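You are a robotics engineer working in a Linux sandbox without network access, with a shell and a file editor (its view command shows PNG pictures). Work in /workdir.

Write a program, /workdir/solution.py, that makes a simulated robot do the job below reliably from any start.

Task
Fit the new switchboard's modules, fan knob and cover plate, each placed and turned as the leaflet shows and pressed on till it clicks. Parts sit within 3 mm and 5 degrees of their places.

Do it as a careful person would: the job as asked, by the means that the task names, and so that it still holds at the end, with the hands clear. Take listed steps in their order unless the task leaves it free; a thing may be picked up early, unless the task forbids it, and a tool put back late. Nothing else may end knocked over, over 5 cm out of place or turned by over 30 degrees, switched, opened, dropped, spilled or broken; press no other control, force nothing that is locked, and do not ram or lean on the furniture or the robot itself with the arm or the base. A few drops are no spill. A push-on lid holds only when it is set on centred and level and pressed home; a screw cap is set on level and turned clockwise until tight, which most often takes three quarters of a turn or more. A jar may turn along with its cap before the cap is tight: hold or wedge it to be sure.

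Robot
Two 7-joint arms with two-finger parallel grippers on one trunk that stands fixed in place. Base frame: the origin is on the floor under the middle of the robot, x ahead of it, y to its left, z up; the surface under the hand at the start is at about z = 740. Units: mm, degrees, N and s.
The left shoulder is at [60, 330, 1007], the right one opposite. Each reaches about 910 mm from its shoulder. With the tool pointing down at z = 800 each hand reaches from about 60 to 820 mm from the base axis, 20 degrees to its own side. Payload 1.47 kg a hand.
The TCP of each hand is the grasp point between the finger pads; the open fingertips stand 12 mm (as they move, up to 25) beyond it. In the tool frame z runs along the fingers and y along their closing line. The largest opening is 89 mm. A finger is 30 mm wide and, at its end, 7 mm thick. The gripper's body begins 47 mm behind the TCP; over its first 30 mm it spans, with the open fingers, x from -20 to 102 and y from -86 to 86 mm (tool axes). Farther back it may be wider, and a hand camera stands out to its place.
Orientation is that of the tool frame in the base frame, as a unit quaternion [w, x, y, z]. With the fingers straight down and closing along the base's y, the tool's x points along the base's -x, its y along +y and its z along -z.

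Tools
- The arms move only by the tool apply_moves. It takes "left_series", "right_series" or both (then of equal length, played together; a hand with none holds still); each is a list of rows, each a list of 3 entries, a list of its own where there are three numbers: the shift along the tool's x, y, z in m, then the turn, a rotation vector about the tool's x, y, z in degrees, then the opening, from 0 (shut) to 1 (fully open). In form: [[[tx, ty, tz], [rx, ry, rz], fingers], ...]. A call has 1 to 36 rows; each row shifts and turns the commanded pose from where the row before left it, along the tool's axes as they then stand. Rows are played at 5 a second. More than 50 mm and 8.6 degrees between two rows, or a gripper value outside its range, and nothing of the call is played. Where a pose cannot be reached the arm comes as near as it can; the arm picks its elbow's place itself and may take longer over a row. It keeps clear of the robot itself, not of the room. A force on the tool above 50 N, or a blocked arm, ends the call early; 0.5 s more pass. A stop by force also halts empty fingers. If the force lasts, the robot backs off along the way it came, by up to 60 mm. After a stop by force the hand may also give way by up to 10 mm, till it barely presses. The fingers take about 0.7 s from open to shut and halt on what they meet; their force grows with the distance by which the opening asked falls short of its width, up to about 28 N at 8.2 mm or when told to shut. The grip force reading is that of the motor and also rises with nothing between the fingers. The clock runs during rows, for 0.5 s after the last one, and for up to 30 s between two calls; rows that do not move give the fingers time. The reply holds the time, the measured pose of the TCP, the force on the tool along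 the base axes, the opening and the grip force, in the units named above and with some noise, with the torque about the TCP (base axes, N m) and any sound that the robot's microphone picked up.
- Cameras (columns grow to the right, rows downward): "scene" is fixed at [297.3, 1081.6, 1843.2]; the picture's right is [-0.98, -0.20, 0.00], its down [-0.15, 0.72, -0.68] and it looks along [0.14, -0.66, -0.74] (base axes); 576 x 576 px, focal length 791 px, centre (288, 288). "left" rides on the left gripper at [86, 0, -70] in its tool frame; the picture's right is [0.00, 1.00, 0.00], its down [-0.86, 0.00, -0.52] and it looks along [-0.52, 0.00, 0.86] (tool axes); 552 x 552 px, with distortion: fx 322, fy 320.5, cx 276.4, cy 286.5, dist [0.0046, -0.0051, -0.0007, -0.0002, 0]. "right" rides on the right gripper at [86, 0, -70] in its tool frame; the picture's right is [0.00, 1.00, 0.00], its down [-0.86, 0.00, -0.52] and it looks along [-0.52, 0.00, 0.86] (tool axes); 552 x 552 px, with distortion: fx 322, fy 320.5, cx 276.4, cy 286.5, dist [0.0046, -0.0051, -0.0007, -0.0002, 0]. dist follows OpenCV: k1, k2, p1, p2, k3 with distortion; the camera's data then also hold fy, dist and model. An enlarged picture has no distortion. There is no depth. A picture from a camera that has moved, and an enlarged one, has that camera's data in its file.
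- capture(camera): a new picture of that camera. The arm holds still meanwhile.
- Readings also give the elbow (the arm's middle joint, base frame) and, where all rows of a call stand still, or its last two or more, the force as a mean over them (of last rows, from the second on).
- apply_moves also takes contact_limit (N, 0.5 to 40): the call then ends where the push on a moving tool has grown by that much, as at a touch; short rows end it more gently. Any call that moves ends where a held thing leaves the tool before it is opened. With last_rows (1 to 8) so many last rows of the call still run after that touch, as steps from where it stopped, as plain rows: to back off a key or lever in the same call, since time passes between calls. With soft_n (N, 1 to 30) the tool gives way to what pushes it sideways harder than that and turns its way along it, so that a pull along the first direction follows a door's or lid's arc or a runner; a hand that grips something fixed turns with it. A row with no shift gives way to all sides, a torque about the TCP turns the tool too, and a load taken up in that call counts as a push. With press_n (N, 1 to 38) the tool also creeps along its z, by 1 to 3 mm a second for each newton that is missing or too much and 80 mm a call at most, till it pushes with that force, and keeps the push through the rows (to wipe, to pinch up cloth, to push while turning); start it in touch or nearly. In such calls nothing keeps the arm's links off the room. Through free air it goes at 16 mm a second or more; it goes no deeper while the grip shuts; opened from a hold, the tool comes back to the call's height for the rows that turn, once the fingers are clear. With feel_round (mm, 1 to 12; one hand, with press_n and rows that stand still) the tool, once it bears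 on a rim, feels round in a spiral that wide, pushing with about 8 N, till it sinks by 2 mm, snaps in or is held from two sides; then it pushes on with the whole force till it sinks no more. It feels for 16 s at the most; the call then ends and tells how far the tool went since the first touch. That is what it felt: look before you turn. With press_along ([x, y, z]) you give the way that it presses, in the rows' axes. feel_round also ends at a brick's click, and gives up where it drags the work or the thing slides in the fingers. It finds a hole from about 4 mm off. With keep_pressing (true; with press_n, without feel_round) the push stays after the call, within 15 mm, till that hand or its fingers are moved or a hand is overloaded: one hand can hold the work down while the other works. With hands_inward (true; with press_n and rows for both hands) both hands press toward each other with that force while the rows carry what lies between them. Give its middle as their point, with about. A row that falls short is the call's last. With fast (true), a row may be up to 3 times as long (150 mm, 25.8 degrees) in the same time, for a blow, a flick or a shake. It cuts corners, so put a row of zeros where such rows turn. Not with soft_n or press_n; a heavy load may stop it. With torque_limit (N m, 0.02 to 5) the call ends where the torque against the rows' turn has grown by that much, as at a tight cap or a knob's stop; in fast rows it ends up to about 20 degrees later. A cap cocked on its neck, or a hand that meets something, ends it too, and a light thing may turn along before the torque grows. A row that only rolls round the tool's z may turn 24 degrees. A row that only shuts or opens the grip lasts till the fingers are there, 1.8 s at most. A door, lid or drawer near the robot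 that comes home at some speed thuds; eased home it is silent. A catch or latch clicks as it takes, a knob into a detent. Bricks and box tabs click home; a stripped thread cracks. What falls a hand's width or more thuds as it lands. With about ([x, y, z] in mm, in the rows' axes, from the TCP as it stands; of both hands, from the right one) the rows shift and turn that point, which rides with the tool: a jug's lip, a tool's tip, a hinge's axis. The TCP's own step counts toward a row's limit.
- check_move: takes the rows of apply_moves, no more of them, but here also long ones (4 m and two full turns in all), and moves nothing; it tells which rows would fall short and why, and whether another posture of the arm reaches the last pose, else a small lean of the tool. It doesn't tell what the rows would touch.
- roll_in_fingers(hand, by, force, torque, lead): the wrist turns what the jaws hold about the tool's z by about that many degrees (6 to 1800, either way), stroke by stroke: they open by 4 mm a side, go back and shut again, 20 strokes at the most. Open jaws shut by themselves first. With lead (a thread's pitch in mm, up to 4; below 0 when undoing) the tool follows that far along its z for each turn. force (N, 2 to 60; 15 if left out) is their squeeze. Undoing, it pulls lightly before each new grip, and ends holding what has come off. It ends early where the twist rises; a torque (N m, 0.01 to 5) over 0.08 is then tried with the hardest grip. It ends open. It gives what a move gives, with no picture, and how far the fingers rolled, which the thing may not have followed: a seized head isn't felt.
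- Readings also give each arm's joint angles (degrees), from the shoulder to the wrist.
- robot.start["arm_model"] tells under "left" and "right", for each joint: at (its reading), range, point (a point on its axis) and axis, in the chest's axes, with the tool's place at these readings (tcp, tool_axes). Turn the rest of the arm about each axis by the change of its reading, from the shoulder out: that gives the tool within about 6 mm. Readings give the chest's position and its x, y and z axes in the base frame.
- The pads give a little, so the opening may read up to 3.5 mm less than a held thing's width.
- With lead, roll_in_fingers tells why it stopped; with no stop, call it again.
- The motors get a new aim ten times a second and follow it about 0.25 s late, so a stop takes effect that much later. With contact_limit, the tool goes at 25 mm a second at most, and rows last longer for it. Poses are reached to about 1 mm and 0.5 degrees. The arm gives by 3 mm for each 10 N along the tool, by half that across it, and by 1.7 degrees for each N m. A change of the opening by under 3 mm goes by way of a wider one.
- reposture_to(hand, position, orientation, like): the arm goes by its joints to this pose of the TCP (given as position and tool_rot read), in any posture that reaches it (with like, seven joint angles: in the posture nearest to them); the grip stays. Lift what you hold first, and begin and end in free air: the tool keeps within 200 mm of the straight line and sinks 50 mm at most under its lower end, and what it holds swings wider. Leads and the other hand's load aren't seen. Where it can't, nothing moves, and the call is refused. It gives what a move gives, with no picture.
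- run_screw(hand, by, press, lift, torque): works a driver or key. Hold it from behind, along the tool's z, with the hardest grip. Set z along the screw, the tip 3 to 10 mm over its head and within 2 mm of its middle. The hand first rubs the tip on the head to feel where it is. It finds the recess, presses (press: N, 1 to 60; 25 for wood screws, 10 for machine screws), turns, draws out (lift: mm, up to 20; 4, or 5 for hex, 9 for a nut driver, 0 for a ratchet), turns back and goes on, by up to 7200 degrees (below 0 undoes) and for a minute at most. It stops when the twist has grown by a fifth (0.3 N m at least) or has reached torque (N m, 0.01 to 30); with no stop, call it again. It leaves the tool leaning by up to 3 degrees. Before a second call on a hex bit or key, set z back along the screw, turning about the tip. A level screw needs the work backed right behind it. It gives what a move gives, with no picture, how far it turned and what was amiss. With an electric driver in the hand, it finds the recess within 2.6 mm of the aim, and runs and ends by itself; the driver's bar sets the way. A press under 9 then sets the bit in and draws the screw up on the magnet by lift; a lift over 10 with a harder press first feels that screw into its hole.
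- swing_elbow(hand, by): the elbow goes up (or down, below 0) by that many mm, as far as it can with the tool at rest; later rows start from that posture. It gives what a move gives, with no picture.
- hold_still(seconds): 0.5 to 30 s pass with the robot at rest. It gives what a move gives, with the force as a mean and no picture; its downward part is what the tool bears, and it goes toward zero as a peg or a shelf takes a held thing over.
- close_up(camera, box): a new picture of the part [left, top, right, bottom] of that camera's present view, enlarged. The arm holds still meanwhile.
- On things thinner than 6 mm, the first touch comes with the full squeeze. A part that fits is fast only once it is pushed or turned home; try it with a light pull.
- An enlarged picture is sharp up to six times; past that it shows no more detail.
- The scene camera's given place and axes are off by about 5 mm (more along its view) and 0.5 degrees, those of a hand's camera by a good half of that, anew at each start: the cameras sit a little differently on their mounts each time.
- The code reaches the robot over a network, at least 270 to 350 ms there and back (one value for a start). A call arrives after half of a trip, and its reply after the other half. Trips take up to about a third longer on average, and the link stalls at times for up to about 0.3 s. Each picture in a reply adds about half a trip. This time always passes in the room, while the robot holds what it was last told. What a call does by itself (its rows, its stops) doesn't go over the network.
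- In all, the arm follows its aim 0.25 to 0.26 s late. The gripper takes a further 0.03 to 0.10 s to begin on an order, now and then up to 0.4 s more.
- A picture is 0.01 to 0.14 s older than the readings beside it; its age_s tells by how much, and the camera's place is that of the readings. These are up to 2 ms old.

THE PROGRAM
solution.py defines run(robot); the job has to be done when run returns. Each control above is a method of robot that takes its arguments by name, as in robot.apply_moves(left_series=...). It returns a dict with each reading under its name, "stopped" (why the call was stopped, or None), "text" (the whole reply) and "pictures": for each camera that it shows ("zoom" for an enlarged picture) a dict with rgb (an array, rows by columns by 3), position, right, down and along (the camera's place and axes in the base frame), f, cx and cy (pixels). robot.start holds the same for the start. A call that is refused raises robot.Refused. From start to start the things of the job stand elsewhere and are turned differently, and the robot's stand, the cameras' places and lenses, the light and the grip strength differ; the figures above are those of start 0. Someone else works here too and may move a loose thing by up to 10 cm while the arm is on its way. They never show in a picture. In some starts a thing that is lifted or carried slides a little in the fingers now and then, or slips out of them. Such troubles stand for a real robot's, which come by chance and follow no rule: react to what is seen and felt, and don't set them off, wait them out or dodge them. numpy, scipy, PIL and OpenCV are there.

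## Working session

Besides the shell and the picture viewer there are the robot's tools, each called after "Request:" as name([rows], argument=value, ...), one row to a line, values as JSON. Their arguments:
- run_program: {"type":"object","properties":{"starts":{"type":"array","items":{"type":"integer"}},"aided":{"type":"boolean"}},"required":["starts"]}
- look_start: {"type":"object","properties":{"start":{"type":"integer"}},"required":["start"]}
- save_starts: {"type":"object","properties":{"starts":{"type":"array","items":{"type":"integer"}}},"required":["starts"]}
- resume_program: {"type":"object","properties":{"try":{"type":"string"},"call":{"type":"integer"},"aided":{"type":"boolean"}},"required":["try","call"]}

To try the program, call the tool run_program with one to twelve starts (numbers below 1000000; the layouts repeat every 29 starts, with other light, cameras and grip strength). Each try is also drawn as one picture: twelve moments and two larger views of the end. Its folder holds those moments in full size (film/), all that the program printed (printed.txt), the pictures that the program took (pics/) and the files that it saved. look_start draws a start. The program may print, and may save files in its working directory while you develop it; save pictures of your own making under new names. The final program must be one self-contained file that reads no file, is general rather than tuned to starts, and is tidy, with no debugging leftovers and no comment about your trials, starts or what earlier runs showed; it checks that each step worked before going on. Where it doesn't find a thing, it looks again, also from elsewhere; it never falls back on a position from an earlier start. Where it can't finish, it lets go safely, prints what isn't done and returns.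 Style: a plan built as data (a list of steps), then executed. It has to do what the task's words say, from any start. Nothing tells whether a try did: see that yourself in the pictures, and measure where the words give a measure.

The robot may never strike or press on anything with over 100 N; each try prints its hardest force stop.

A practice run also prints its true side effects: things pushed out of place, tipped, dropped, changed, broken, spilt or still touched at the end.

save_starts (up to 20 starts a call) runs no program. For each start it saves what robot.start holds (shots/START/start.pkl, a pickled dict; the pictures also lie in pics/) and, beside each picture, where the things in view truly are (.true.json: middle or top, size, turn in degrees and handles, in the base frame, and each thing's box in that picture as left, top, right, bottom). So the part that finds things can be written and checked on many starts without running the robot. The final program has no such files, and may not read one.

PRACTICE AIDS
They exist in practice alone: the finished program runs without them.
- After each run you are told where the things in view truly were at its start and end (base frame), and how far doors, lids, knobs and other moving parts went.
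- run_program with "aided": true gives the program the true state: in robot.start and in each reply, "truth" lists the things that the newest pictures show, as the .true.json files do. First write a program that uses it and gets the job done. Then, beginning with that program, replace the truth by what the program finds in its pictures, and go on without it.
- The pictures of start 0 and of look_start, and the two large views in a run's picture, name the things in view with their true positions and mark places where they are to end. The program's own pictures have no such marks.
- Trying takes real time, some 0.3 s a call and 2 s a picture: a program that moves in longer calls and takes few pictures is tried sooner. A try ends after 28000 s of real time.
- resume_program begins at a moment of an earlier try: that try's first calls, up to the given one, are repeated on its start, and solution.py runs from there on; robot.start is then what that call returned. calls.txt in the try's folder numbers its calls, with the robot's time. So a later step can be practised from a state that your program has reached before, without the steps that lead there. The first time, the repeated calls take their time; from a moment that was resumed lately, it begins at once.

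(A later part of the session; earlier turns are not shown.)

```bash
cd /workdir; wc -l src/*.py; cat src/a_head.py src/b_shapes.py
```

```text
   83 src/a_head.py
  138 src/b_shapes.py
  272 src/c_vision.py
  190 src/d_hand.py
  121 src/e_bench.py
  151 src/f_finding.py
  148 src/g_planning.py
  388 src/h_job.py
 1491 total
"""Fits the switchboard's modules, fan knob and cover plate as the leaflet shows.

The hand cameras are calibrated on the box, and every thing is found by matching its shape to the
pictures. Each part is gripped by its face, set into the mouth of its place, let go, and only then
pressed home with the fingertips: a part that clicks while it is gripped can lever others out.
Lengths are in mm and angles in degrees; a pose is a 4 x 4 matrix in the base frame.
"""
import contextlib
import copy
import functools
import itertools
import math
from dataclasses import dataclass

import cv2
import numpy as np
from scipy.ndimage import map_coordinates
from scipy.optimize import least_squares
from scipy.spatial import ConvexHull
from scipy.spatial.transform import Rotation


class Trouble(Exception):
    """A step did not go as planned, but can be tried again."""


class Failure(Exception):
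    """The job cannot be finished."""


# ---------------------------------------------------------------- poses

def pose(position=(0, 0, 0), yaw=0.0, pitch=0.0, roll=0.0):
    (cy, sy), (cp, sp), (cr, sr) = [(math.cos(angle), math.sin(angle)) for angle in map(math.radians, (yaw, pitch, roll))]
    return np.array([[cy * cp, cy * sp * sr - sy * cr, cy * sp * cr + sy * sr, position[0]],
                     [sy * cp, sy * sp * sr + cy * cr, sy * sp * cr - cy * sr, position[1]],
                     [-sp, cp * sr, cp * cr, position[2]],
                     [0, 0, 0, 1]])


def nudge(change):
    """The pose of a shift (first three numbers) and a rotation vector (last three)."""
    matrix = np.eye(4)
    matrix[:3, :3] = Rotation.from_rotvec(np.array(change[3:], float), degrees=True).as_matrix()
    matrix[:3, 3] = change[:3]
    return matrix


def inverse(matrix):
    return np.linalg.inv(matrix)


def carry(matrix, points):
    return np.asarray(points, float) @ matrix[:3, :3].T + matrix[:3, 3]


def yaw_of(matrix):
    return math.degrees(math.atan2(matrix[1, 0], matrix[0, 0]))


def wrap(angle):
    return (angle + 180) % 360 - 180


def heading_vector(angle):
    return np.array([math.cos(math.radians(angle)), math.sin(math.radians(angle)), 0.0])


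def apart(a, b):
    """Distance and angle between two poses."""
    turn = Rotation.from_matrix(a[:3, :3].T @ b[:3, :3]).magnitude()
    return float(np.linalg.norm(a[:3, 3] - b[:3, 3])), math.degrees(turn)


def halfway(a, b):
    change = inverse(a) @ b
    return a @ nudge(np.r_[change[:3, 3], Rotation.from_matrix(change[:3, :3]).as_rotvec(degrees=True)] / 2)


def span(limit, step):
    return np.arange(-round(limit / step), round(limit / step) + 1) * step


# ---------------------------------------------------------------- shapes
# A shape is a list of convex solids from the bottom up. Its y axis points to the board's TOP.

class Solid:
    def __init__(self, outline, low, high, paint, slope=0.0):
        self.paint = paint
        self.flat = high - low < 0.2
        self.corners = np.array([(x, y, z) for x, y in outline for z in (low, high + slope * y)], float)
        self.planes = np.unique(ConvexHull(self.corners).equations.round(6), axis=0)

    def moved(self, matrix):
        other = Solid.__new__(Solid)
        normals = self.planes[:, :3] @ matrix[:3, :3].T
        other.paint, other.flat, other.corners = self.paint, self.flat, carry(matrix, self.corners)
        other.planes = np.column_stack([normals, self.planes[:, 3] - normals @ matrix[:3, 3]])
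        return other

    def distances(self, points):
        """How far outside the points are (never more than they truly are)."""
        return (self.planes[:, :3] @ points.T + self.planes[:, 3:]).max(axis=0)


def block(width, length, low, high, paint=None, x=0.0, y=0.0, slope=0.0):
    outline = [(x + i * width / 2, y + j * length / 2) for i, j in ((-1, -1), (1, -1), (1, 1), (-1, 1))]
    return Solid(outline, low, high, paint, slope)


def disc(diameter, low, high, paint, x=0.0, y=0.0):
    outline = [(x, y) + heading_vector(a)[:2] * diameter / 2 for a in range(0, 360, 15)]
    return Solid(outline, low, high, paint)


def placed(shape, matrix):
    return [solid.moved(matrix) for solid in shape]


def corners_of(shape):
    return np.concatenate([solid.corners for solid in shape])


PITCH, ROW, BODY, FACE, BOX_HEIGHT, TRAY_FLOOR, TRAY_RIM = 22.5, 34.5, 20.0, 28.9, 54.0, 4.0, 11.5


@dataclass(frozen=True)
class Kind:
    shape: list          # as it is seen
    bulk: list           # as it stands in the way
    widths: tuple        # between the fingers, when they close along its x or its y
    waist: float         # the height at which they hold it
    top: float           # the height at which they press it
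    let_go: tuple        # the least and the most that it may be above its seat when they let go
    turns: tuple = (0,)  # yaws at which it looks and fits the same


def module(units, paint, details, top=FACE, turns=(0,)):
    width = units * PITCH - 0.65
    shape = [block(width - 3.5, 38.8, 0, BODY + 0.3, "dark"), block(width, 44.55, BODY + 0.3, FACE, paint)] + details
    return Kind(shape, [solid for solid in shape if not solid.flat], (width, 44.55), 25.0, top, (10, 14), turns)


def cover_frame(low, high):
    return ([block(44, 147, low, high, "gold", x=x) for x in (-90.5, 90.5)]
            + [block(225, length, low, high, "gold", y=y) for y, length in ((-65.5, 16), (0, 23), (65.5, 16))])


def dots(paint, *spots):
    return [disc(size, FACE, FACE + 0.1, paint, x, y) for x, y, size in spots]


def paddle(paint, dash):
    return [block(18.1, 39.6, FACE, 30.8, paint, slope=-0.057), block(8.9, 2.9, 32.3, 32.4, dash, y=-14.65)]


KNOB = [disc(26.2, 0, 13.5, "grey"), disc(24, 13.5, 14.9, "grey")]
KINDS = {
    "rocker": module(1, "light", paddle("light", "dark"), 31.5),
    "power": module(1, "light", paddle("red", "light"), 31.5),
    "indicator": module(1, "light", [block(14.85, 29.8, FACE, 30.9, "orange")], 31.5, (0, 180)),
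    "charger": module(1, "dark", [block(6.7, 14.7, FACE, FACE + 0.1, "light"),
                                  block(4.4, 12.45, FACE + 0.1, FACE + 0.2, "blue")], turns=(0, 180)),
    "blank": module(1, "light", [], turns=(0, 180)),
    "socket": module(2, "light", dots("dark", (0, 10.75, 7.5), (-8.5, -1, 4.7), (8.5, -1, 4.7),
                                      (-9.5, -11.55, 5.9), (9.5, -11.55, 5.9))),
    "regulator": module(2, "light", dots("red", (0, 17.9, 3.9)) + dots("dark", (12.65, -12.65, 2.3), (0, -17.9, 2.9))
                        + [disc(5.9, FACE, 38.3, "grey")]),
    "knob": Kind(KNOB + [block(2.05, 9.7, 14.9, 15, "light", y=7.35)], KNOB, (26.2, 26.2), 11.0, 15.0, (5, 8)),
    "cover": Kind(cover_frame(7.3, 7.8), cover_frame(0, 8), (None, 23.0), 7.0, 8.0, (5, 16), (0, 180)),
}
PARTS = [kind for kind in KINDS if kind != "cover"]


def leaflet_part(depth, paint):
    """The leaflet, which leans back from its lower edge, as far as this depth."""
    return Solid([(-210, 0), (210, 0), (210, depth), (-210, depth)], 0, 3, paint, slope=1.72)


LEAFLET = leaflet_part(155, "light")
BOX_BASE = block(290, 200, -BOX_HEIGHT, -38)
BOX_ARROW = block(44, 30, -38, -37, y=86)
BOX_HOUSING = block(222.3, 144.5, -38, -0.2, "light")


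@dataclass(frozen=True)
class Step:
    """A part and its place: x and y from the middle of the box's top, z of the part's underside."""
    kind: str
    place: tuple


def slot(kind, row, first, units=1):
    return Step(kind, ((first + units / 2 - 3) * PITCH, row * ROW, -BODY))


PLAN = [
    slot("rocker", 1, 0), slot("rocker", 1, 1), slot("rocker", 1, 2), slot("rocker", 1, 3),
    slot("regulator", 1, 4, 2),
    slot("socket", -1, 1, 2), slot("indicator", -1, 0),
    slot("power", -1, 3),
    slot("blank", -1, 5), slot("charger", -1, 4),
    Step("knob", (2 * PITCH, ROW, FACE - BODY)),
    Step("cover", (0.0, 0.0, 0.0)),
]


def standing_out(step):
    """What shows of a fitted part, in the box's frame."""
    shape = KINDS[step.kind].shape
    return placed(shape[1:] if step.place[2] < 0 else shape, pose(step.place))


def box_shape(done):
    """The box with the parts of these steps in it."""
    holes = [block(KINDS[step.kind].widths[0] - 1.95, 40.85, -0.1, 0, "dark", *step.place[:2])
             for step in PLAN if step.place[2] < 0 and step not in done]
    parts = sorted((solid for step in done for solid in standing_out(step)), key=lambda s: s.corners[:, 2].min())
    return [BOX_HOUSING, block(218.2, 140.1, -0.2, -0.1, "grey")] + holes + parts
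```

```bash
cd /workdir; cat src/c_vision.py src/d_hand.py
```

```text
# ---------------------------------------------------------------- pictures

CAMERA_ON_TOOL = np.array([[0, -0.8557, -0.5175, 86], [1, 0, 0, 0], [0, -0.5175, 0.8557, -70], [0, 0, 0, 1]])
# What a pixel counts for a paint, if it looks: light, dark, red, golden, or like the table or a tray.
GAINS = {
    "light": (1, -0.6, -1, -1, -1), "dark": (-0.6, 1, -1, -1, -0.8), "grey": (0.8, 0.8, -1, -1, -1),
    "red": (-0.3, -1, 1.3, -1, -0.3), "orange": (0, -0.8, -0.5, 0.3, 0.8), "blue": (0, 0.5, -1, -1, 1),
    "gold": (-0.2, -1, -1, 1, -1), "wood": (-0.8, -0.8, 0, 0, 0.8),
    "around": (-0.7, -0.3, -0.7, -0.7, 0), "nothing": (0, 0, 0, 0, 0),
}
# In which of a picture's tones a paint differs from what lies round it, and to which side.
CONTRASTS = {"light": (0, 1), "dark": (1, -1), "grey": (1, -1), "red": (0, -1), "orange": (0, -1),
             "blue": (0, -1), "gold": (2, 1)}


def ramp(values, low, high):
    return np.clip((values - low) / (high - low), 0, 1)


def level_grid(centre, cells, cell):
    """Points on a level square, x along its columns."""
    x, y = np.meshgrid(*[np.arange(-cells, cells + 1) * cell] * 2)
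    return np.dstack([x, y, 0 * x]) + centre


class Picture:
    def __init__(self, data, hand_pose, mount, tint, covered_by):
        """hand_pose is the tool's pose, mount and tint the camera's errors, covered_by the solids in its way."""
        self.data, self.hand_pose = data, hand_pose
        self.pose = hand_pose @ CAMERA_ON_TOOL @ nudge(mount)
        self.size = data["rgb"].shape[0]
        rgb = np.minimum(data["rgb"] * (tint.max() / tint), 255).astype(np.float32)
        red, green, blue = np.moveaxis(cv2.GaussianBlur(rgb, (0, 0), 0.8), 2, 0)
        least, most = rgb.min(axis=2), rgb.max(axis=2)
        warmth, golden = (red - blue) / (most + 8), (green - (red + blue) / 2) / (most + 10)
        self.tones = np.stack([least, most + 1.5 * (most - least), green * np.clip(1 + 8 * golden, 0.3, 2.5)])
        warm, cool = ramp(warmth, 0.11, 0.23), ramp(-warmth, 0.2, 0.33)
        ground = most[(warm + cool > 0.9) & (most > 40)]
        brightness = most / (np.median(ground) if ground.size > 5000 else 130)
        warm, cool = warm * ramp(brightness, 0.22, 0.42), cool * ramp(brightness, 0.22, 0.42)
        light, neutral = ramp(brightness, 0.52, 0.87), 1 - warm - cool
        reddish, gold = warm * ramp(-golden, 0.14, 0.22), warm * ramp(golden, 0.04, 0.08)
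        self.looks = np.dstack([neutral * light, neutral * (1 - light), reddish, gold]).astype(np.float32)
        self.ground = np.dstack([(warm - gold) * (brightness > 0.5), cool]).astype(np.float32)
        self.clear = np.ones(most.shape, np.uint8)
        self.blank_out(covered_by, margin=1)

    def blank_out(self, solids, margin):
        for solid in solids:
            hull = self.hull(solid.corners)[1].astype(np.int32)
            cv2.fillConvexPoly(self.clear, hull, 0)
            cv2.polylines(self.clear, [hull], True, 0, 2 * margin)

    def project(self, points):
        local = (np.asarray(points, float) - self.pose[:3, 3]) @ self.pose[:3, :3]
        depth = np.maximum(local[..., 2], 5)
        x, y = local[..., 0] / depth, local[..., 1] / depth
        if "dist" in self.data:
            k1, k2, p1, p2, k3 = self.data["dist"]
            r2 = np.minimum(x * x + y * y, 2)
            gain = 1 + k1 * r2 + k2 * r2 ** 2 + k3 * r2 ** 3
            x, y = x * gain + 2 * p1 * x * y + p2 * (r2 + 2 * x * x), y * gain + p1 * (r2 + 2 * y * y) + 2 * p2 * x * y
        f = self.data["f"]
        return np.stack([self.data["cx"] + f * x, self.data["cy"] + self.data.get("fy", f) * y], axis=-1)

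    def hull(self, corners):
        """The corners that make a convex solid's outline, and their pixels."""
        pixels = self.project(corners)
        order = cv2.convexHull(pixels.astype(np.float32), returnPoints=False)[:, 0]
        return corners[order], pixels[order]

    def shows(self, pixels, border=2):
        inside = ((pixels > border) & (pixels < self.size - border)).all(axis=-1)
        index = np.clip(pixels, 0, self.size - 1).astype(int)
        return inside & (self.clear[index[..., 1], index[..., 0]] > 0)

    def pixels_per_mm(self, point):
        return self.data["f"] / max(carry(inverse(self.pose), point)[2], 20)

    def onto_plane(self, points, z):
        """Where the camera sees these points on the level plane at z."""
        eye = self.pose[:3, 3]
        return eye + (points - eye) * ((z - eye[2]) / (points[..., 2:] - eye[2]))

    def from_above(self, layers, centre, cells, cell):
        """Layers of the picture on level_grid(centre, cells, cell), and where they are known."""
        pixels = self.project(level_grid(centre, cells, cell)).astype(np.float32)
        layers = cv2.GaussianBlur(layers, (0, 0), max(0.4 * cell * self.pixels_per_mm(centre), 0.3))
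        known = self.shows(pixels).astype(np.float32)
        return cv2.remap(layers, pixels - 0.5, None, cv2.INTER_LINEAR) * known[..., None], known

    def back_to_front(self, shape, at):
        from_top = (self.pose[:3, 3] - at[:3, 3]) @ at[:3, 2] > shape[0].corners[:, 2].max()
        return shape if from_top else shape[::-1]


# ---------------------------------------------------------------- matching shapes by their colours

def draw(picture, shape, at, centre, cells, cell, rim):
    """The gains of a shape as the picture would show it on level_grid(centre, cells, cell)."""
    paints = ["nothing", "around"] + [solid.paint for solid in picture.back_to_front(shape, at)]
    canvas = np.zeros((4 * cells + 2,) * 2, np.uint8)
    for number, solid in enumerate(picture.back_to_front(shape, at), 2):
        flat = (picture.onto_plane(carry(at, solid.corners), centre[2]) - centre)[:, :2] * 2 / cell + 2 * cells + 0.5
        cv2.fillConvexPoly(canvas, cv2.convexHull((flat * 16).astype(np.int32)), number, shift=4)
    grown = cv2.dilate(canvas, np.ones((2 * round(2 * rim / cell) + 1,) * 2, np.uint8))
    canvas[(grown > 0) & (canvas == 0)] = 1
    gains = np.array([GAINS[paint] for paint in paints], np.float32)[canvas]
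    return cv2.resize(gains, None, fx=0.5, fy=0.5, interpolation=cv2.INTER_AREA)


def match(picture, guesses, centre, within, radius, cell, rim=2.0):
    """Slides each guess (label, shape, pose) over the level plane through centre.

    Returns (score in mm2, share of the highest possible score, label, pose) for each, best first.
    """
    cells, slack = math.ceil(radius / cell), math.ceil(within / cell)
    looks, known = picture.from_above(picture.looks, centre, cells + slack, cell)
    results = []
    for label, shape, at in guesses:
        gains = draw(picture, shape, at, centre, cells, cell, rim)
        scores = cv2.matchTemplate(looks, np.ascontiguousarray(gains[..., :4] - gains[..., 4:]), cv2.TM_CCORR)
        scores += cv2.matchTemplate(known, np.ascontiguousarray(gains[..., 4]), cv2.TM_CCORR)
        _, best, _, (column, row) = cv2.minMaxLoc(scores)
        shift = pose(((column - slack) * cell, (row - slack) * cell, 0))
        results.append((best * cell ** 2, best / gains.max(axis=2).sum(), label, shift @ at))
    return sorted(results, key=lambda result: -result[0])


# ---------------------------------------------------------------- fitting shapes to edges

@dataclass
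class Outline:
    """Points on a shape's visible edges, with the way out of their solid in the picture."""
    points: np.ndarray
    normals: np.ndarray
    tones: np.ndarray
    signs: np.ndarray
    solids: np.ndarray


def within_hull(pixels, hull, margin):
    sides = np.roll(hull, -1, axis=0) - hull
    normals = np.column_stack([sides[:, 1], -sides[:, 0]]) / (np.linalg.norm(sides, axis=1)[:, None] + 1e-9)
    return (pixels @ normals.T - (hull * normals).sum(axis=1)).max(axis=1) < margin


def outline(picture, shape, at, spacing=1.5, hidden_by=()):
    order = picture.back_to_front(shape, at)
    hulls = [picture.hull(carry(at, solid.corners)) for solid in order]
    others = [picture.hull(solid.corners)[1] for solid in hidden_by]
    margin = 0.6 * picture.pixels_per_mm(at[:3, 3])
    pieces = []
    for number, (solid, (corners, hull)) in enumerate(zip(order, hulls)):
        ends = np.roll(corners, -1, axis=0)
        marks = np.r_[0, np.cumsum(np.linalg.norm(ends - corners, axis=1))]
        count = max(10, int(marks[-1] / spacing))
        along = (np.arange(count) + 0.5) * marks[-1] / count
        side = np.searchsorted(marks, along) - 1
        points = corners[side] + (ends - corners)[side] * ((along - marks[side]) / np.diff(marks)[side])[:, None]
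        way = (np.roll(hull, -1, axis=0) - hull)[side]
        normals = np.column_stack([way[:, 1], -way[:, 0]]) / (np.linalg.norm(way, axis=1)[:, None] + 1e-9)
        pixels = picture.project(points)
        keep = picture.shows(pixels, 4)
        rivals = [h for n, (s, (_, h)) in enumerate(zip(order, hulls))
                  if n > number or (n < number and s.paint == solid.paint and not solid.flat and not s.flat)]
        for rival in rivals + others:
            keep &= ~within_hull(pixels + normals * margin, rival, 0.3 * margin)
        label = np.tile([*CONTRASTS[solid.paint], shape.index(solid)], (keep.sum(), 1))
        pieces.append((points[keep], normals[keep], *label.T))
    return Outline(*[np.concatenate(column) for column in zip(*pieces)])


def find_edges(picture, edges, reach):
    """For each point of an outline: the pixel of the best edge within reach, and its contrast."""
    offsets = span(reach + 2, 0.5)
    pixels = picture.project(edges.points)
    across = edges.normals[:, ::-1] * (1, -1)
    profile = 0
    for aside in (-1.5, 0, 1.5):
        at = (pixels + aside * across)[:, None] + edges.normals[:, None] * offsets[:, None] - 0.5
        layer = np.broadcast_to(edges.tones[:, None], at.shape[:2])
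        profile = profile + map_coordinates(picture.tones, [layer, at[..., 1], at[..., 0]], order=1, mode="nearest") / 3
    inner, outer, offsets = profile[:, :-6], profile[:, 6:], offsets[3:-3]
    step = edges.signs[:, None] * (inner - outer)
    contrast = step / (inner + outer + 30)
    best = (np.minimum(contrast, 0.05 + 0.3 * contrast) * np.exp(-0.5 * (offsets / reach) ** 2)).argmax(axis=1)
    each = np.arange(len(best))
    weights = np.clip(step - 0.5 * step[each, best, None], 0, None) * (abs(offsets - offsets[best, None]) <= 2.5)
    offset = (weights * offsets).sum(axis=1) / (weights.sum(axis=1) + 1e-9)
    return pixels + edges.normals * offset[:, None], np.clip(contrast[each, best], 0, None)


@dataclass
class Fit:
    pose: np.ndarray
    support: float       # share of the outline that lies on an edge in the picture
    evidence: float      # the length that does, less the length that does not


def misfits(picture, shape, at, pivot, reach, spacing, hidden_by):
    """A row for each point of an outline: its miss, tolerance, contrast and weight, and how it moves with the pose."""
    edges, scale = outline(picture, shape, at, spacing, hidden_by), picture.pixels_per_mm(at[:3, 3])
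    if len(edges.points) < 12:
        return np.zeros((0, 10))
    found, contrast = find_edges(picture, edges, max(reach * scale, 2))
    pixels = picture.project(edges.points)
    moved = [picture.project(carry(pivot @ nudge(0.1 * unit) @ inverse(pivot), edges.points)) for unit in np.eye(6)]
    miss, *slopes = [((other - pixels) * edges.normals).sum(axis=1) / scale for other in [found] + moved]
    weight = ramp(contrast, 0.02, 0.12) * [0.1 if shape[n].paint == "grey" else 1 for n in edges.solids]
    return np.column_stack([miss, np.full(len(miss), max(0.35, 0.8 / scale)), contrast, weight, 10 * np.transpose(slopes)])


def refine(pictures, shape, at, freedom, reaches, pivot=None, spacing=1.5, hidden_by=()):
    """Pulls a shape onto the pictures' edges; freedom is how far it is likely to shift and turn about pivot."""
    pivot = at if pivot is None else pivot
    stiffness = np.diag(1 / np.maximum(freedom, 1e-4) ** 2)
    total, now = np.zeros(6), at
    for reach in reaches:
        rows = np.concatenate([misfits(picture, shape, now, pivot, reach, spacing, hidden_by) for picture in pictures])
        if not len(rows):
            return Fit(at, 0.0, 0.0)
        (misses, tolerance, contrast, trust), slopes = rows[:, :4].T, rows[:, 4:]
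        change = np.zeros(6)
        for width in np.geomspace(np.maximum(reach, tolerance), np.maximum(reach / 4, tolerance / 2), 6):
            weights = trust / (1 + ((misses - slopes @ change) / width) ** 2) ** 2 / (3 * tolerance ** 2)
            normal = slopes.T @ (slopes * weights[:, None]) + stiffness
            change = np.linalg.solve(normal, slopes.T @ (weights * misses) - stiffness @ total)
        total += change
        now = pivot @ nudge(total) @ inverse(pivot) @ at
    held = (abs(misses - slopes @ change) < 1.5 * tolerance) & (contrast > 0.04)
    return Fit(now, held.mean(), (2 * held - 1).sum() * spacing / len(pictures))


def contrast_across(tones, edges, pixels, distance):
    """How much the tones differ, the right way round, at this distance to either side of an outline."""
    inner, outer = [np.clip(pixels + side * distance * edges.normals, 0, tones.shape[1] - 1).astype(int) for side in (-1, 1)]
    inner, outer = [tones[edges.tones, index[..., 1], index[..., 0]] for index in (inner, outer)]
    return edges.signs * (inner - outer) / (inner + outer + 30)


def marks_seen(picture, shape, at):
    """From -1 if the marks printed on a shape are missing, to 1 if they are all there."""
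    edges = outline(picture, shape, at, 1.0)
    contrast = contrast_across(picture.tones, edges, picture.project(edges.points), 0.9 * picture.pixels_per_mm(at[:3, 3]))
    votes = [2 * ramp(value, 0.02, 0.08) - 1 for value, number in zip(contrast, edges.solids) if shape[number].flat]
    return sum(votes) / max(len(votes), 15)


def scan(picture, shape, at, ranges, grain, pivot=None, spacing=2.5, hidden_by=(), keep=1):
    """Tries all shifts and turns about pivot in ranges; returns the poses whose outlines meet the most edges."""
    pivot = at if pivot is None else pivot
    edges = outline(picture, shape, at, spacing, hidden_by)
    if len(edges.points) < 12:
        return [at]
    blur = max(0.5 * grain * picture.pixels_per_mm(at[:3, 3]), 0.7)
    tones = np.stack([cv2.GaussianBlur(tone, (0, 0), blur) for tone in picture.tones])
    local = carry(inverse(pivot), edges.points)
    shifts = np.array(list(itertools.product(*ranges[:3])), float)
    changes, scores = [], []
    for turn in itertools.product(*ranges[3:]):
        pixels = picture.project(carry(pivot, carry(nudge((0, 0, 0, *turn)), local) + shifts[:, None]))
        scores.append((np.clip(contrast_across(tones, edges, pixels, blur), -0.05, 0.15) * picture.shows(pixels)).mean(axis=1))
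        changes.append(np.column_stack([shifts, np.tile(turn, (len(shifts), 1))]))
    changes, scores, best = np.concatenate(changes), np.concatenate(scores), []
    for _ in range(keep):
        change = changes[scores.argmax()]
        best.append(pivot @ nudge(change) @ inverse(pivot) @ at)
        scores[np.linalg.norm((changes - change) * (1, 1, 1, 0.3, 0.3, 0.3), axis=1) < 3 * grain] = -1
    return best


# ---------------------------------------------------------------- a hand
# An aim is (x, y, z, heading, lean): the camera's side of the hand faces the heading, and the fingers
# lean toward it about their closing line.

FULL_OPENING, ARM_LENGTH, WRIST_BACK, WRIST_ASIDE = 88.7, 648.8, 247.0, 76.0
PALM = block(64, 124, -70, -46)
EASY_POSTURE = [0, -30, 0, 135, 0, 60, 0]


def tool_pose(aim):
    return pose(aim[:3], aim[3], -aim[4], 180)


def raised(aim, by):
    return np.array(aim, float) + (0, 0, by, 0, 0)


def fingertip(gap):
    """How far the fingertips stand beyond the TCP; they swing on links 55 mm long."""
    return math.sqrt(55 ** 2 - (35.5 - (FULL_OPENING - gap) / 2) ** 2) - 29.85


def finger_solids(gap):
    tip = fingertip(gap)
    return [block(31, thickness, tip - start - 30, tip - start, "dark", y=side * (gap + thickness) / 2)
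            for side in (-1, 1) for start, thickness in ((0, 8), (22, 18), (50, 42))]


def between(start, end, step, turn):
    """The aims on the straight way from start to end, without start."""
    change = np.asarray(end, float) - start
    count = max(1, math.ceil(np.linalg.norm(change[:3]) / step), math.ceil(np.linalg.norm(change[3:]) / turn))
    return [start + change * (n + 1) / count for n in range(count)]


class Hand:
    def __init__(self, robot, side, heard):
        """heard is the list that collects the sounds."""
        self.robot, self.side, self.heard, self.reply = robot, side, heard, robot.start
        model = robot.start["arm_model"][side]
        self.shoulder = np.add(model["point"][0], robot.start["chest position"])
        self.opening = min(self.gap, FULL_OPENING)
        self.mount, self.tint, self.camera_shifts = np.zeros(6), np.ones(3), []
        self.commanded = self.measured
        wound = -model["at"][6] * np.dot(model["axis"][6], np.array(model["tool_axes"])[2])
        self.aim = self.aim_of(self.commanded, self.bearing(self.commanded[:3, 3]) + wound)

    @property
    def gap(self):
        return self.reply[self.side + "_finger_gap"]

    @property
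    def measured(self):
        w, x, y, z = self.reply[self.side + "_tool_rot"]
        matrix = pose(self.reply[self.side + "_position"])
        matrix[:3, :3] = Rotation.from_quat([x, y, z, w]).as_matrix()
        return matrix

    @property
    def wound(self):
        """Has the upper arm rolled so far that the shoulder may meet its stops?"""
        return abs(self.reply[self.side + "_joint angles"][2]) > 70

    @staticmethod
    def aim_of(matrix, near_heading):
        heading = math.degrees(math.atan2(matrix[0, 1], -matrix[1, 1]))
        lean = math.degrees(math.atan2(matrix[2, 0], -matrix[2, 2]))
        return np.r_[matrix[:3, 3], near_heading + wrap(heading - near_heading), lean]

    def bearing(self, point):
        return math.degrees(math.atan2(point[1] - self.shoulder[1], point[0] - self.shoulder[0]))

    def twist(self, aim):
        """How far the wrist is turned from the middle of its range."""
        return wrap(aim[3] - self.bearing(carry(tool_pose(aim), (0, 0, -WRIST_BACK))))

    def unwound(self, aim):
        """The same aim, with its heading counted the way that the wrist can turn."""
        aim = np.array(aim, float)
        aim[3] = self.bearing(carry(tool_pose(aim), (0, 0, -WRIST_BACK))) + self.twist(aim)
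        return aim

    def spare_reach(self, aim):
        x, y, z = carry(inverse(tool_pose(aim)), self.shoulder)
        return ARM_LENGTH - math.hypot(z + WRIST_BACK, math.hypot(x, y) - WRIST_ASIDE)

    def comfortable(self, aim, spare):
        """Is the aim well within the arm's reach, not too close in, and away from the wrist's stop?"""
        wrist = carry(tool_pose(aim), (0, 0, -WRIST_BACK))
        return self.spare_reach(aim) > spare and wrist[0] > 230 and abs(self.twist(aim)) < 150

    def rows(self, aims):
        rows, last = [], self.commanded
        for aim in aims:
            change, last = inverse(last) @ tool_pose(aim), tool_pose(aim)
            turn = Rotation.from_matrix(change[:3, :3]).as_rotvec(degrees=True)
            rows.append([(change[:3, 3] / 1000).tolist(), turn.tolist(), float(self.opening / FULL_OPENING)])
        return rows

    def can_follow(self, waypoints):
        """Asks the robot whether the arm gets through these aims."""
        aims = []
        for waypoint in waypoints:
            aims += between(aims[-1] if aims else self.aim, waypoint, 1000, 45)
        try:
            reply = self.listen(self.robot.check_move(**{self.side + "_series": self.rows(aims[:36])}))
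        except self.robot.Refused:
            return False
        return "would fall short" not in reply["text"]

    def listen(self, reply):
        self.heard += [line for line in reply["text"].splitlines() if line.startswith("heard")]
        return reply

    def play(self, rows, **options):
        self.reply = self.listen(self.robot.apply_moves(**{self.side + "_series": rows}, **options))

    def move(self, *waypoints, step=44.0, touch=None):
        """Goes through the aims; with touch, only until it pushes with that force. True if it got there."""
        aims = []
        for waypoint in waypoints:
            aims += between(aims[-1] if aims else self.aim, waypoint, step, 6.8)
        for first in range(0, len(aims), 36):
            some = aims[first:first + 36]
            self.play(self.rows(some), **({"contact_limit": touch} if touch else {}))
            off, turned = apart(tool_pose(some[-1]), self.measured)
            if self.reply["stopped"] or off > 10 or turned > 3:
                self.take_stock()
                return False
            # Rows are relative, so their errors add up: the next move makes up for half of what is missed.
            self.aim, self.commanded = some[-1], halfway(tool_pose(some[-1]), self.measured)
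        return True

    def settle(self):
        """Makes up for what the hand has missed its aim by, sideways."""
        for _ in range(2):
            if np.linalg.norm(self.measured[:2, 3] - self.aim[:2]) > 1.1:
                self.move(self.aim)

    def take_stock(self):
        """The hand's aim is where it stands."""
        self.commanded = self.measured
        self.aim = self.unwound(self.aim_of(self.commanded, 0))

    def unwind(self):
        with contextlib.suppress(self.robot.Refused):
            self.reply = self.listen(self.robot.reposture_to(
                hand=self.side, position=self.reply[self.side + "_position"],
                orientation=self.reply[self.side + "_tool_rot"], like=EASY_POSTURE))
            self.take_stock()

    def holds(self, width):
        return -4.5 < self.gap - width < 2

    def open_to(self, opening):
        self.opening = min(opening, FULL_OPENING)
        self.play([[[0, 0, 0], [0, 0, 0], float(self.opening / FULL_OPENING)]])

    def picture(self, data):
        camera = pose(data["position"])
        camera[:3, :3] = Rotation.from_matrix(np.column_stack([data["right"], data["down"], data["along"]])).as_matrix()
        hand_pose = camera @ inverse(CAMERA_ON_TOOL)
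        # The camera's place is finer than the TCP's reading, but is given with an offset of its own.
        if len(self.camera_shifts) < 6:
            self.camera_shifts.append(hand_pose[:3, 3] - self.measured[:3, 3])
        hand_pose[:3, 3] -= np.mean(self.camera_shifts, axis=0)
        return Picture(data, hand_pose, self.mount, self.tint, placed(finger_solids(self.gap) + [PALM], hand_pose))

    def look(self):
        return self.picture(self.listen(self.robot.capture(camera=self.side))["pictures"][self.side])

    def view_from(self, matrix):
        """The camera's pose, with the tool at this pose."""
        return matrix @ CAMERA_ON_TOOL @ nudge(self.mount)

    def pixel_of(self, point, matrix):
        x, y, z = carry(inverse(self.view_from(matrix)), point)
        lens, z = self.robot.start["pictures"][self.side], max(z, 5)
        return np.array([lens["cx"] + lens["f"] * x / z, lens["cy"] + lens["f"] * y / z]), lens["f"] / z

    def look_at(self, point, radius):
        """An enlarged picture of what lies within radius of a point."""
        size = self.robot.start["pictures"][self.side]["rgb"].shape[0]
        pixel, scale = self.pixel_of(point, self.measured)
        half = float(np.clip(radius * scale, size / 12, size / 2 - 1))
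        u, v = np.clip(pixel, half, size - half).tolist()
        reply = self.listen(self.robot.close_up(camera=self.side, box=[u - half, v - half, u + half, v + half]))
        return self.picture(reply["pictures"]["zoom"])
```

```bash
cd /workdir; cat src/e_bench.py src/f_finding.py
```

```text
# ---------------------------------------------------------------- what stands where, and ways round it

TABLE_HEIGHT = 740.0
MAP_CENTRE, MAP_CELLS, MAP_CELL = np.array([300.0, 0, 0]), 190, 4
HAND_BODY = [block(46, 96, -77, -43), block(80, 124, -200, -68), block(72, 64, -125, -52, x=76), block(124, 124, -320, -200)]


def skin(solid, step):
    """Points all over a block."""
    low, high = solid.corners.min(axis=0), solid.corners.max(axis=0)
    ticks = [np.linspace(a, b, math.ceil((b - a) / step) + 1) for a, b in zip(low, high)]
    grid = np.array(list(itertools.product(*ticks)))
    return grid[(np.isclose(grid, low) | np.isclose(grid, high)).any(axis=1)]


@functools.lru_cache(maxsize=None)
def hand_points(gap):
    fingers = finger_solids(gap)
    return np.concatenate([skin(solid, step) for solid, step in zip(fingers + HAND_BODY, (5, 10, 15) * 2 + (20, 20, 20, 40))])


def clearance(aim, points, obstacles):
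    points = carry(tool_pose(aim), points)
    return min(solid.distances(points).min() for solid in obstacles)


@dataclass(eq=False)
class Thing:
    kind: str
    pose: np.ndarray

    @property
    def middle(self):
        return carry(self.pose, (0, 0, KINDS[self.kind].waist))

    @property
    def upright(self):
        return self.pose[2, 2] > 0.96


class Bench:
    """What is known of the table and the things on it."""

    def __init__(self):
        self.table, self.box, self.leaflet = TABLE_HEIGHT, None, None
        self.things, self.trays, self.done = [], [], []
        self.wood, self.blue = np.zeros((2, 2 * MAP_CELLS + 1, 2 * MAP_CELLS + 1), np.uint8)
        self.edge = None

    def map_ground(self, picture):
        """Notes where the picture shows the bare table and the blue trays."""
        ground = picture.from_above(picture.ground, MAP_CENTRE + (0, 0, self.table), MAP_CELLS, MAP_CELL)[0]
        for layer, seen in ((self.wood, ground[..., 0]), (self.blue, ground[..., 1])):
            layer |= cv2.morphologyEx((seen > 0.7).astype(np.uint8), cv2.MORPH_OPEN, np.ones((5, 5), np.uint8))
        patches = [patch for patch in patches_of(self.wood) if cv2.contourArea(patch) > 20000]
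        self.edge = cv2.convexHull(np.concatenate(patches)) if patches else None
        closed = cv2.morphologyEx(self.blue * self.top(inset=0), cv2.MORPH_CLOSE, np.ones((9, 9), np.uint8))
        self.trays = [cv2.convexHull(patch) for patch in patches_of(closed) if cv2.contourArea(patch) > 8000]

    def top(self, inset):
        """The cells of the map that lie this far within the table's edge."""
        cells = np.zeros_like(self.wood)
        if self.edge is not None:
            cv2.fillConvexPoly(cells, np.int32((self.edge - MAP_CENTRE[:2]) / MAP_CELL + MAP_CELLS), 1)
        return cv2.erode(cells, np.ones((2 * round(inset / MAP_CELL) + 1,) * 2, np.uint8))

    def over_table(self, point):
        return self.edge is None or depth_in(self.edge, point) > 5

    def on_box(self, point):
        return self.box is not None and (abs(carry(inverse(self.box), point)[:2]) < (112, 73)).all()

    def floor(self, point):
        """The height at which a part would stand at this point."""
        if self.on_box(point):
            return self.box[2, 3]
        return self.table + TRAY_FLOOR * any(depth_in(tray, point) > 0 for tray in self.trays)

    def standing(self, without=None):
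        solids = [] if self.leaflet is None else [LEAFLET.moved(self.leaflet @ pose((0, -12, 0)))]
        if self.box is not None:
            solids += placed([BOX_ARROW] + box_shape(self.done), self.box)
        for thing in self.things:
            if thing is not without:
                solids += placed(KINDS[thing.kind].bulk, thing.pose)
        return [solid for solid in solids if not solid.flat]

    def obstacles(self, without=None):
        solids = [block(4000, 4000, 0, self.table)] + self.standing(without)
        if self.box is not None:
            solids.append(BOX_BASE.moved(self.box))
        for middle, (width, length), yaw in map(cv2.minAreaRect, self.trays):
            rims = [block(7, length, 0, TRAY_RIM, x=side * (width / 2 - 3)) for side in (-1, 1)]
            rims += [block(width, 7, 0, TRAY_RIM, y=side * (length / 2 - 3)) for side in (-1, 1)]
            solids += placed([block(width, length, 0, TRAY_FLOOR)] + rims, pose((*middle, self.table), yaw))
        return solids

    def free_spots(self, without):
        """Level places with room round them, on the table and in the trays."""
        level = [solid for solid in self.obstacles(without) if solid.corners[:, 2].max() > self.table + TRAY_FLOOR + 1]
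        seen = cv2.erode((self.wood | self.blue) * self.top(inset=20), np.ones((9, 9), np.uint8))
        points = level_grid(MAP_CENTRE + (0, 0, self.table + 8), MAP_CELLS, MAP_CELL)[::7, ::7][seen[::7, ::7] > 0]
        room = np.min([solid.distances(points) for solid in level + self.shadows(without)], axis=0)
        return [np.r_[point[:2], self.floor(point)] for point in points[room > 42]]

    def shadows(self, without):
        """The room under things that overhang the table."""
        solids = [solid for thing in self.things if thing is not without for solid in placed(KINDS[thing.kind].bulk, thing.pose)]
        return [Solid(solid.corners[:, :2], 0, solid.corners[:, 2].max(), None) for solid in solids]


def depth_in(outline, point):
    return cv2.pointPolygonTest(outline, (float(point[0]), float(point[1])), True)


def patches_of(layer):
    """The outlines of a map's patches, in mm."""
    outlines = cv2.findContours(layer, cv2.RETR_EXTERNAL, cv2.CHAIN_APPROX_SIMPLE)[0]
    return [np.float32((outline[:, 0] - MAP_CELLS) * MAP_CELL + MAP_CENTRE[:2]) for outline in outlines]


# ---------------------------------------------------------------- finding things in pictures

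PLATE_COLOUR = np.array([0.93, 0.99, 1.02])


def spot_box(picture, done, near, within, yaws):
    """Roughly where the box is, or None."""
    guesses = [(None, box_shape(done), pose(near, yaw)) for yaw in yaws]
    _, share, _, at = match(picture, guesses, near, within, radius=185, cell=4, rim=20)[0]
    return at if share > 0.3 else None


def fit_box(picture, done, at, slack, turns=(0,), depth=1.5, hidden_by=()):
    """The box's exact pose, from a guess that may be off by slack."""
    shape, fits = box_shape(done), []
    for turn in turns:
        guess = at @ pose(yaw=turn)
        if slack > 1.5:
            ranges = [span(slack, 2), span(slack, 2), span(depth - 1.5, 6), [0], [0], span(0.6 * slack, 1.5)]
            guess = scan(picture, shape, guess, ranges, 2, spacing=4, hidden_by=hidden_by)[0]
        freedom = (4, 4, depth, 0.25 * depth, 0.25 * depth, 2)
        fits.append(refine([picture], shape, guess, freedom, (2.5, 1.5, 0.8), spacing=2.5, hidden_by=hidden_by))
    return max(fits, key=lambda fit: fit.support)


def levelled(matrix):
    return pose(matrix[:3, 3], yaw_of(matrix))


def calibrate(hand, views):
    """Finds the camera's errors from pictures of the box, each with the pose at which it shows it."""
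    def misses(values):
        found = [values[:3] / 3, values[3:6] / 0.4]
        for picture, seen in views:
            camera = picture.hand_pose @ CAMERA_ON_TOOL @ nudge(values[:6])
            error = inverse(pose(values[6:9], values[9])) @ camera @ inverse(picture.pose) @ seen
            found += [error[:3, 3] / 0.4, Rotation.from_matrix(error[:3, :3]).as_rotvec(degrees=True) / 0.2]
        return np.concatenate(found)

    seen = views[0][1]
    values = least_squares(misses, np.r_[hand.mount, seen[:3, 3], yaw_of(seen)], loss="soft_l1", f_scale=2).x
    colours = []
    for picture, seen in views:
        pixels = picture.project(carry(seen, [(x, y, 0) for x in span(60, 5) for y in (-5, 0, 5)]))
        columns, rows = pixels[picture.shows(pixels)].astype(int).T
        colours += list(picture.data["rgb"][rows, columns])
    hand.mount, hand.tint = values[:6], np.median(colours, axis=0) / PLATE_COLOUR
    return pose(values[6:9], values[9])


def find_leaflet(picture, table):
    """The middle of the leaflet's lower edge, or None."""
    shape = [block(490, 70, 0, 0.1, "wood"), leaflet_part(155, "nothing"), leaflet_part(30, "light")]
    at = pose((850, 50, table), -90)
    for within, turn, step in ((260, 50, 5), (40, 6, 2)):
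        guesses = [(None, shape, at @ pose(yaw=yaw)) for yaw in span(turn, step)]
        _, share, _, at = match(picture, guesses, at[:3, 3], within, radius=270, cell=5, rim=0)[0]
    fit = refine([picture], [LEAFLET], at, (15, 8, 0.1, 0.1, 0.1, 3), (14, 8, 4, 2), spacing=6)
    return fit.pose if share > 0.25 and fit.support > 0.6 else None


def resting_poses(kind, tipped):
    """The ways in which a part can lie on the level, with its middle over the origin."""
    tilts = [(86, 0), (-86, 0), (0, 83), (0, -83), (180, 0)] if tipped else [(0, 0)]
    for pitch, roll in tilts:
        turned = pose(pitch=pitch, roll=roll)
        corners = carry(turned, corners_of(KINDS[kind].shape))
        middle = (corners.min(axis=0) + corners.max(axis=0)) / 2
        yield pose((-middle[0], -middle[1], -corners[:, 2].min())) @ turned


def along_pointer(picture, at):
    """The knob's pose, turned to where its white pointer is seen."""
    grid = level_grid((0, 0, KINDS["knob"].top), 70, 0.2)
    tone = cv2.remap(picture.tones[0], np.float32(picture.project(carry(at, grid)) - 0.5), None, cv2.INTER_LINEAR)
    light = cv2.morphologyEx(tone, cv2.MORPH_TOPHAT, np.ones((19, 19), np.uint8)) * (np.hypot(grid[..., 0], grid[..., 1]) < 11.2)
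    count, labels = cv2.connectedComponents(np.uint8(light > 0.5 * np.percentile(light, 99)))
    points = grid[labels == max(range(1, count), key=lambda label: light[labels == label].sum(), default=0)][:, :2]
    line = np.linalg.svd(points - points.mean(axis=0), full_matrices=False)[2][0]
    x, y = line * np.sign(line @ points.mean(axis=0))
    return at @ pose(yaw=math.degrees(math.atan2(-x, y)))


def judge(pictures, kind, at, freedom, hidden_by=()):
    """Fits a guess to the edges. Returns its worth, its share of the best match of colours, and the fit."""
    shape, pivot = KINDS[kind].shape, pose(carry(at, (0, 0, KINDS[kind].waist)))
    pointer_shows = kind == "knob" and at[2, 2] > 0.9
    if pointer_shows:
        at = along_pointer(pictures[0], refine(pictures, KNOB, at, freedom, (3, 2), pivot).pose)
    fit = refine(pictures, shape, at, freedom, (3, 2, 1.2, 0.7), pivot, 1.2, hidden_by)
    if pointer_shows:
        fit.pose = along_pointer(pictures[0], fit.pose)
    area, share = np.mean([match(picture, [(kind, shape, fit.pose)], pivot[:3, 3], 0, radius=44, cell=0.8)[0][:2]
                           for picture in pictures], axis=0)
    marks = np.mean([marks_seen(picture, shape, fit.pose) for picture in pictures])
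    return fit.evidence + area / 8 + 80 * marks, share, fit


def identify(picture, kinds, spot, within):
    """The part that stands upright near a spot on the table, or None."""
    guesses = [(kind, KINDS[kind].shape, pose(spot, yaw)) for kind in kinds for yaw in range(0, 360, 15)]
    chosen = []
    for _, _, kind, at in match(picture, guesses, spot + (0, 0, 22), within, radius=44, cell=1.5):
        if len(chosen) < 14 and not any(kind == rival and apart(at, other)[1] < 40 for rival, other in chosen):
            chosen.append((kind, at))
    judged = [(*judge([picture], kind, at, (3, 3, 1.5, 0.05, 0.05, 6)), kind) for kind, at in chosen]
    worth, share, fit, kind = max(judged, key=lambda entry: entry[0])
    return Thing(kind, fit.pose) if fit.support > 0.6 and (share > 0.25 or worth > 250 or fit.support > 0.9) else None


def spot_cover(picture, near, within):
    """Roughly where the cover is, or None."""
    guesses = [(None, KINDS["cover"].shape, pose(near, yaw)) for yaw in range(0, 180, 5)]
    _, share, _, at = match(picture, guesses, near + (0, 0, 8), within, radius=150, cell=4, rim=12)[0]
    return at if share > 0.25 else None


def fit_cover(picture, at):
    shape = KINDS["cover"].shape
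    at = scan(picture, shape, at, [span(8, 2), span(8, 2), [-10, -5, 0, 5], [0], [0], span(4.5, 1.5)], 2, spacing=4)[0]
    fit = refine([picture], shape, at, (4, 4, 5, 3, 3, 2), (4, 3, 2, 1.2, 0.8), spacing=3)
    return Thing("cover", fit.pose) if fit.support > 0.6 else None


def still_there(picture, thing):
    """False if the picture shows the thing's place without it."""
    if not picture.shows(picture.project(corners_of(placed(KINDS[thing.kind].bulk, thing.pose))), 5).all():
        return True
    radius, cell = (150, 4) if thing.kind == "cover" else (44, 1.5)
    return match(picture, [(None, KINDS[thing.kind].shape, thing.pose)], thing.middle, 4, radius, cell)[0][1] > 0.15


def odd_spot(picture, bench, passed_over):
    """A place on the table where the picture shows something small that is not known yet, or None."""
    unknown = copy.copy(picture)
    unknown.clear = picture.clear.copy()
    unknown.blank_out(bench.standing(), margin=3)
    centre = MAP_CENTRE + (0, 0, bench.table)
    grid = level_grid(centre, MAP_CELLS, MAP_CELL)
    stuff = unknown.from_above(picture.looks, centre, MAP_CELLS, MAP_CELL)[0][..., :3].sum(axis=2) * bench.top(inset=8)
    peaks = cv2.GaussianBlur(stuff, (0, 0), 9 / MAP_CELL) - cv2.GaussianBlur(stuff, (0, 0), 45 / MAP_CELL)
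    for spot in passed_over:
        peaks[np.linalg.norm(grid - picture.onto_plane(spot + (0, 0, 20), bench.table), axis=2) < 32] = 0
    if peaks.max() < 0.2:
        return None
    peak = grid[np.unravel_index(peaks.argmax(), peaks.shape)]
    weights = stuff * (np.linalg.norm(grid - peak, axis=2) < 30)
    spot = picture.onto_plane((grid * weights[..., None]).sum(axis=(0, 1)) / weights.sum(), bench.table + 20)
    return np.r_[spot[:2], bench.floor(spot)]
```

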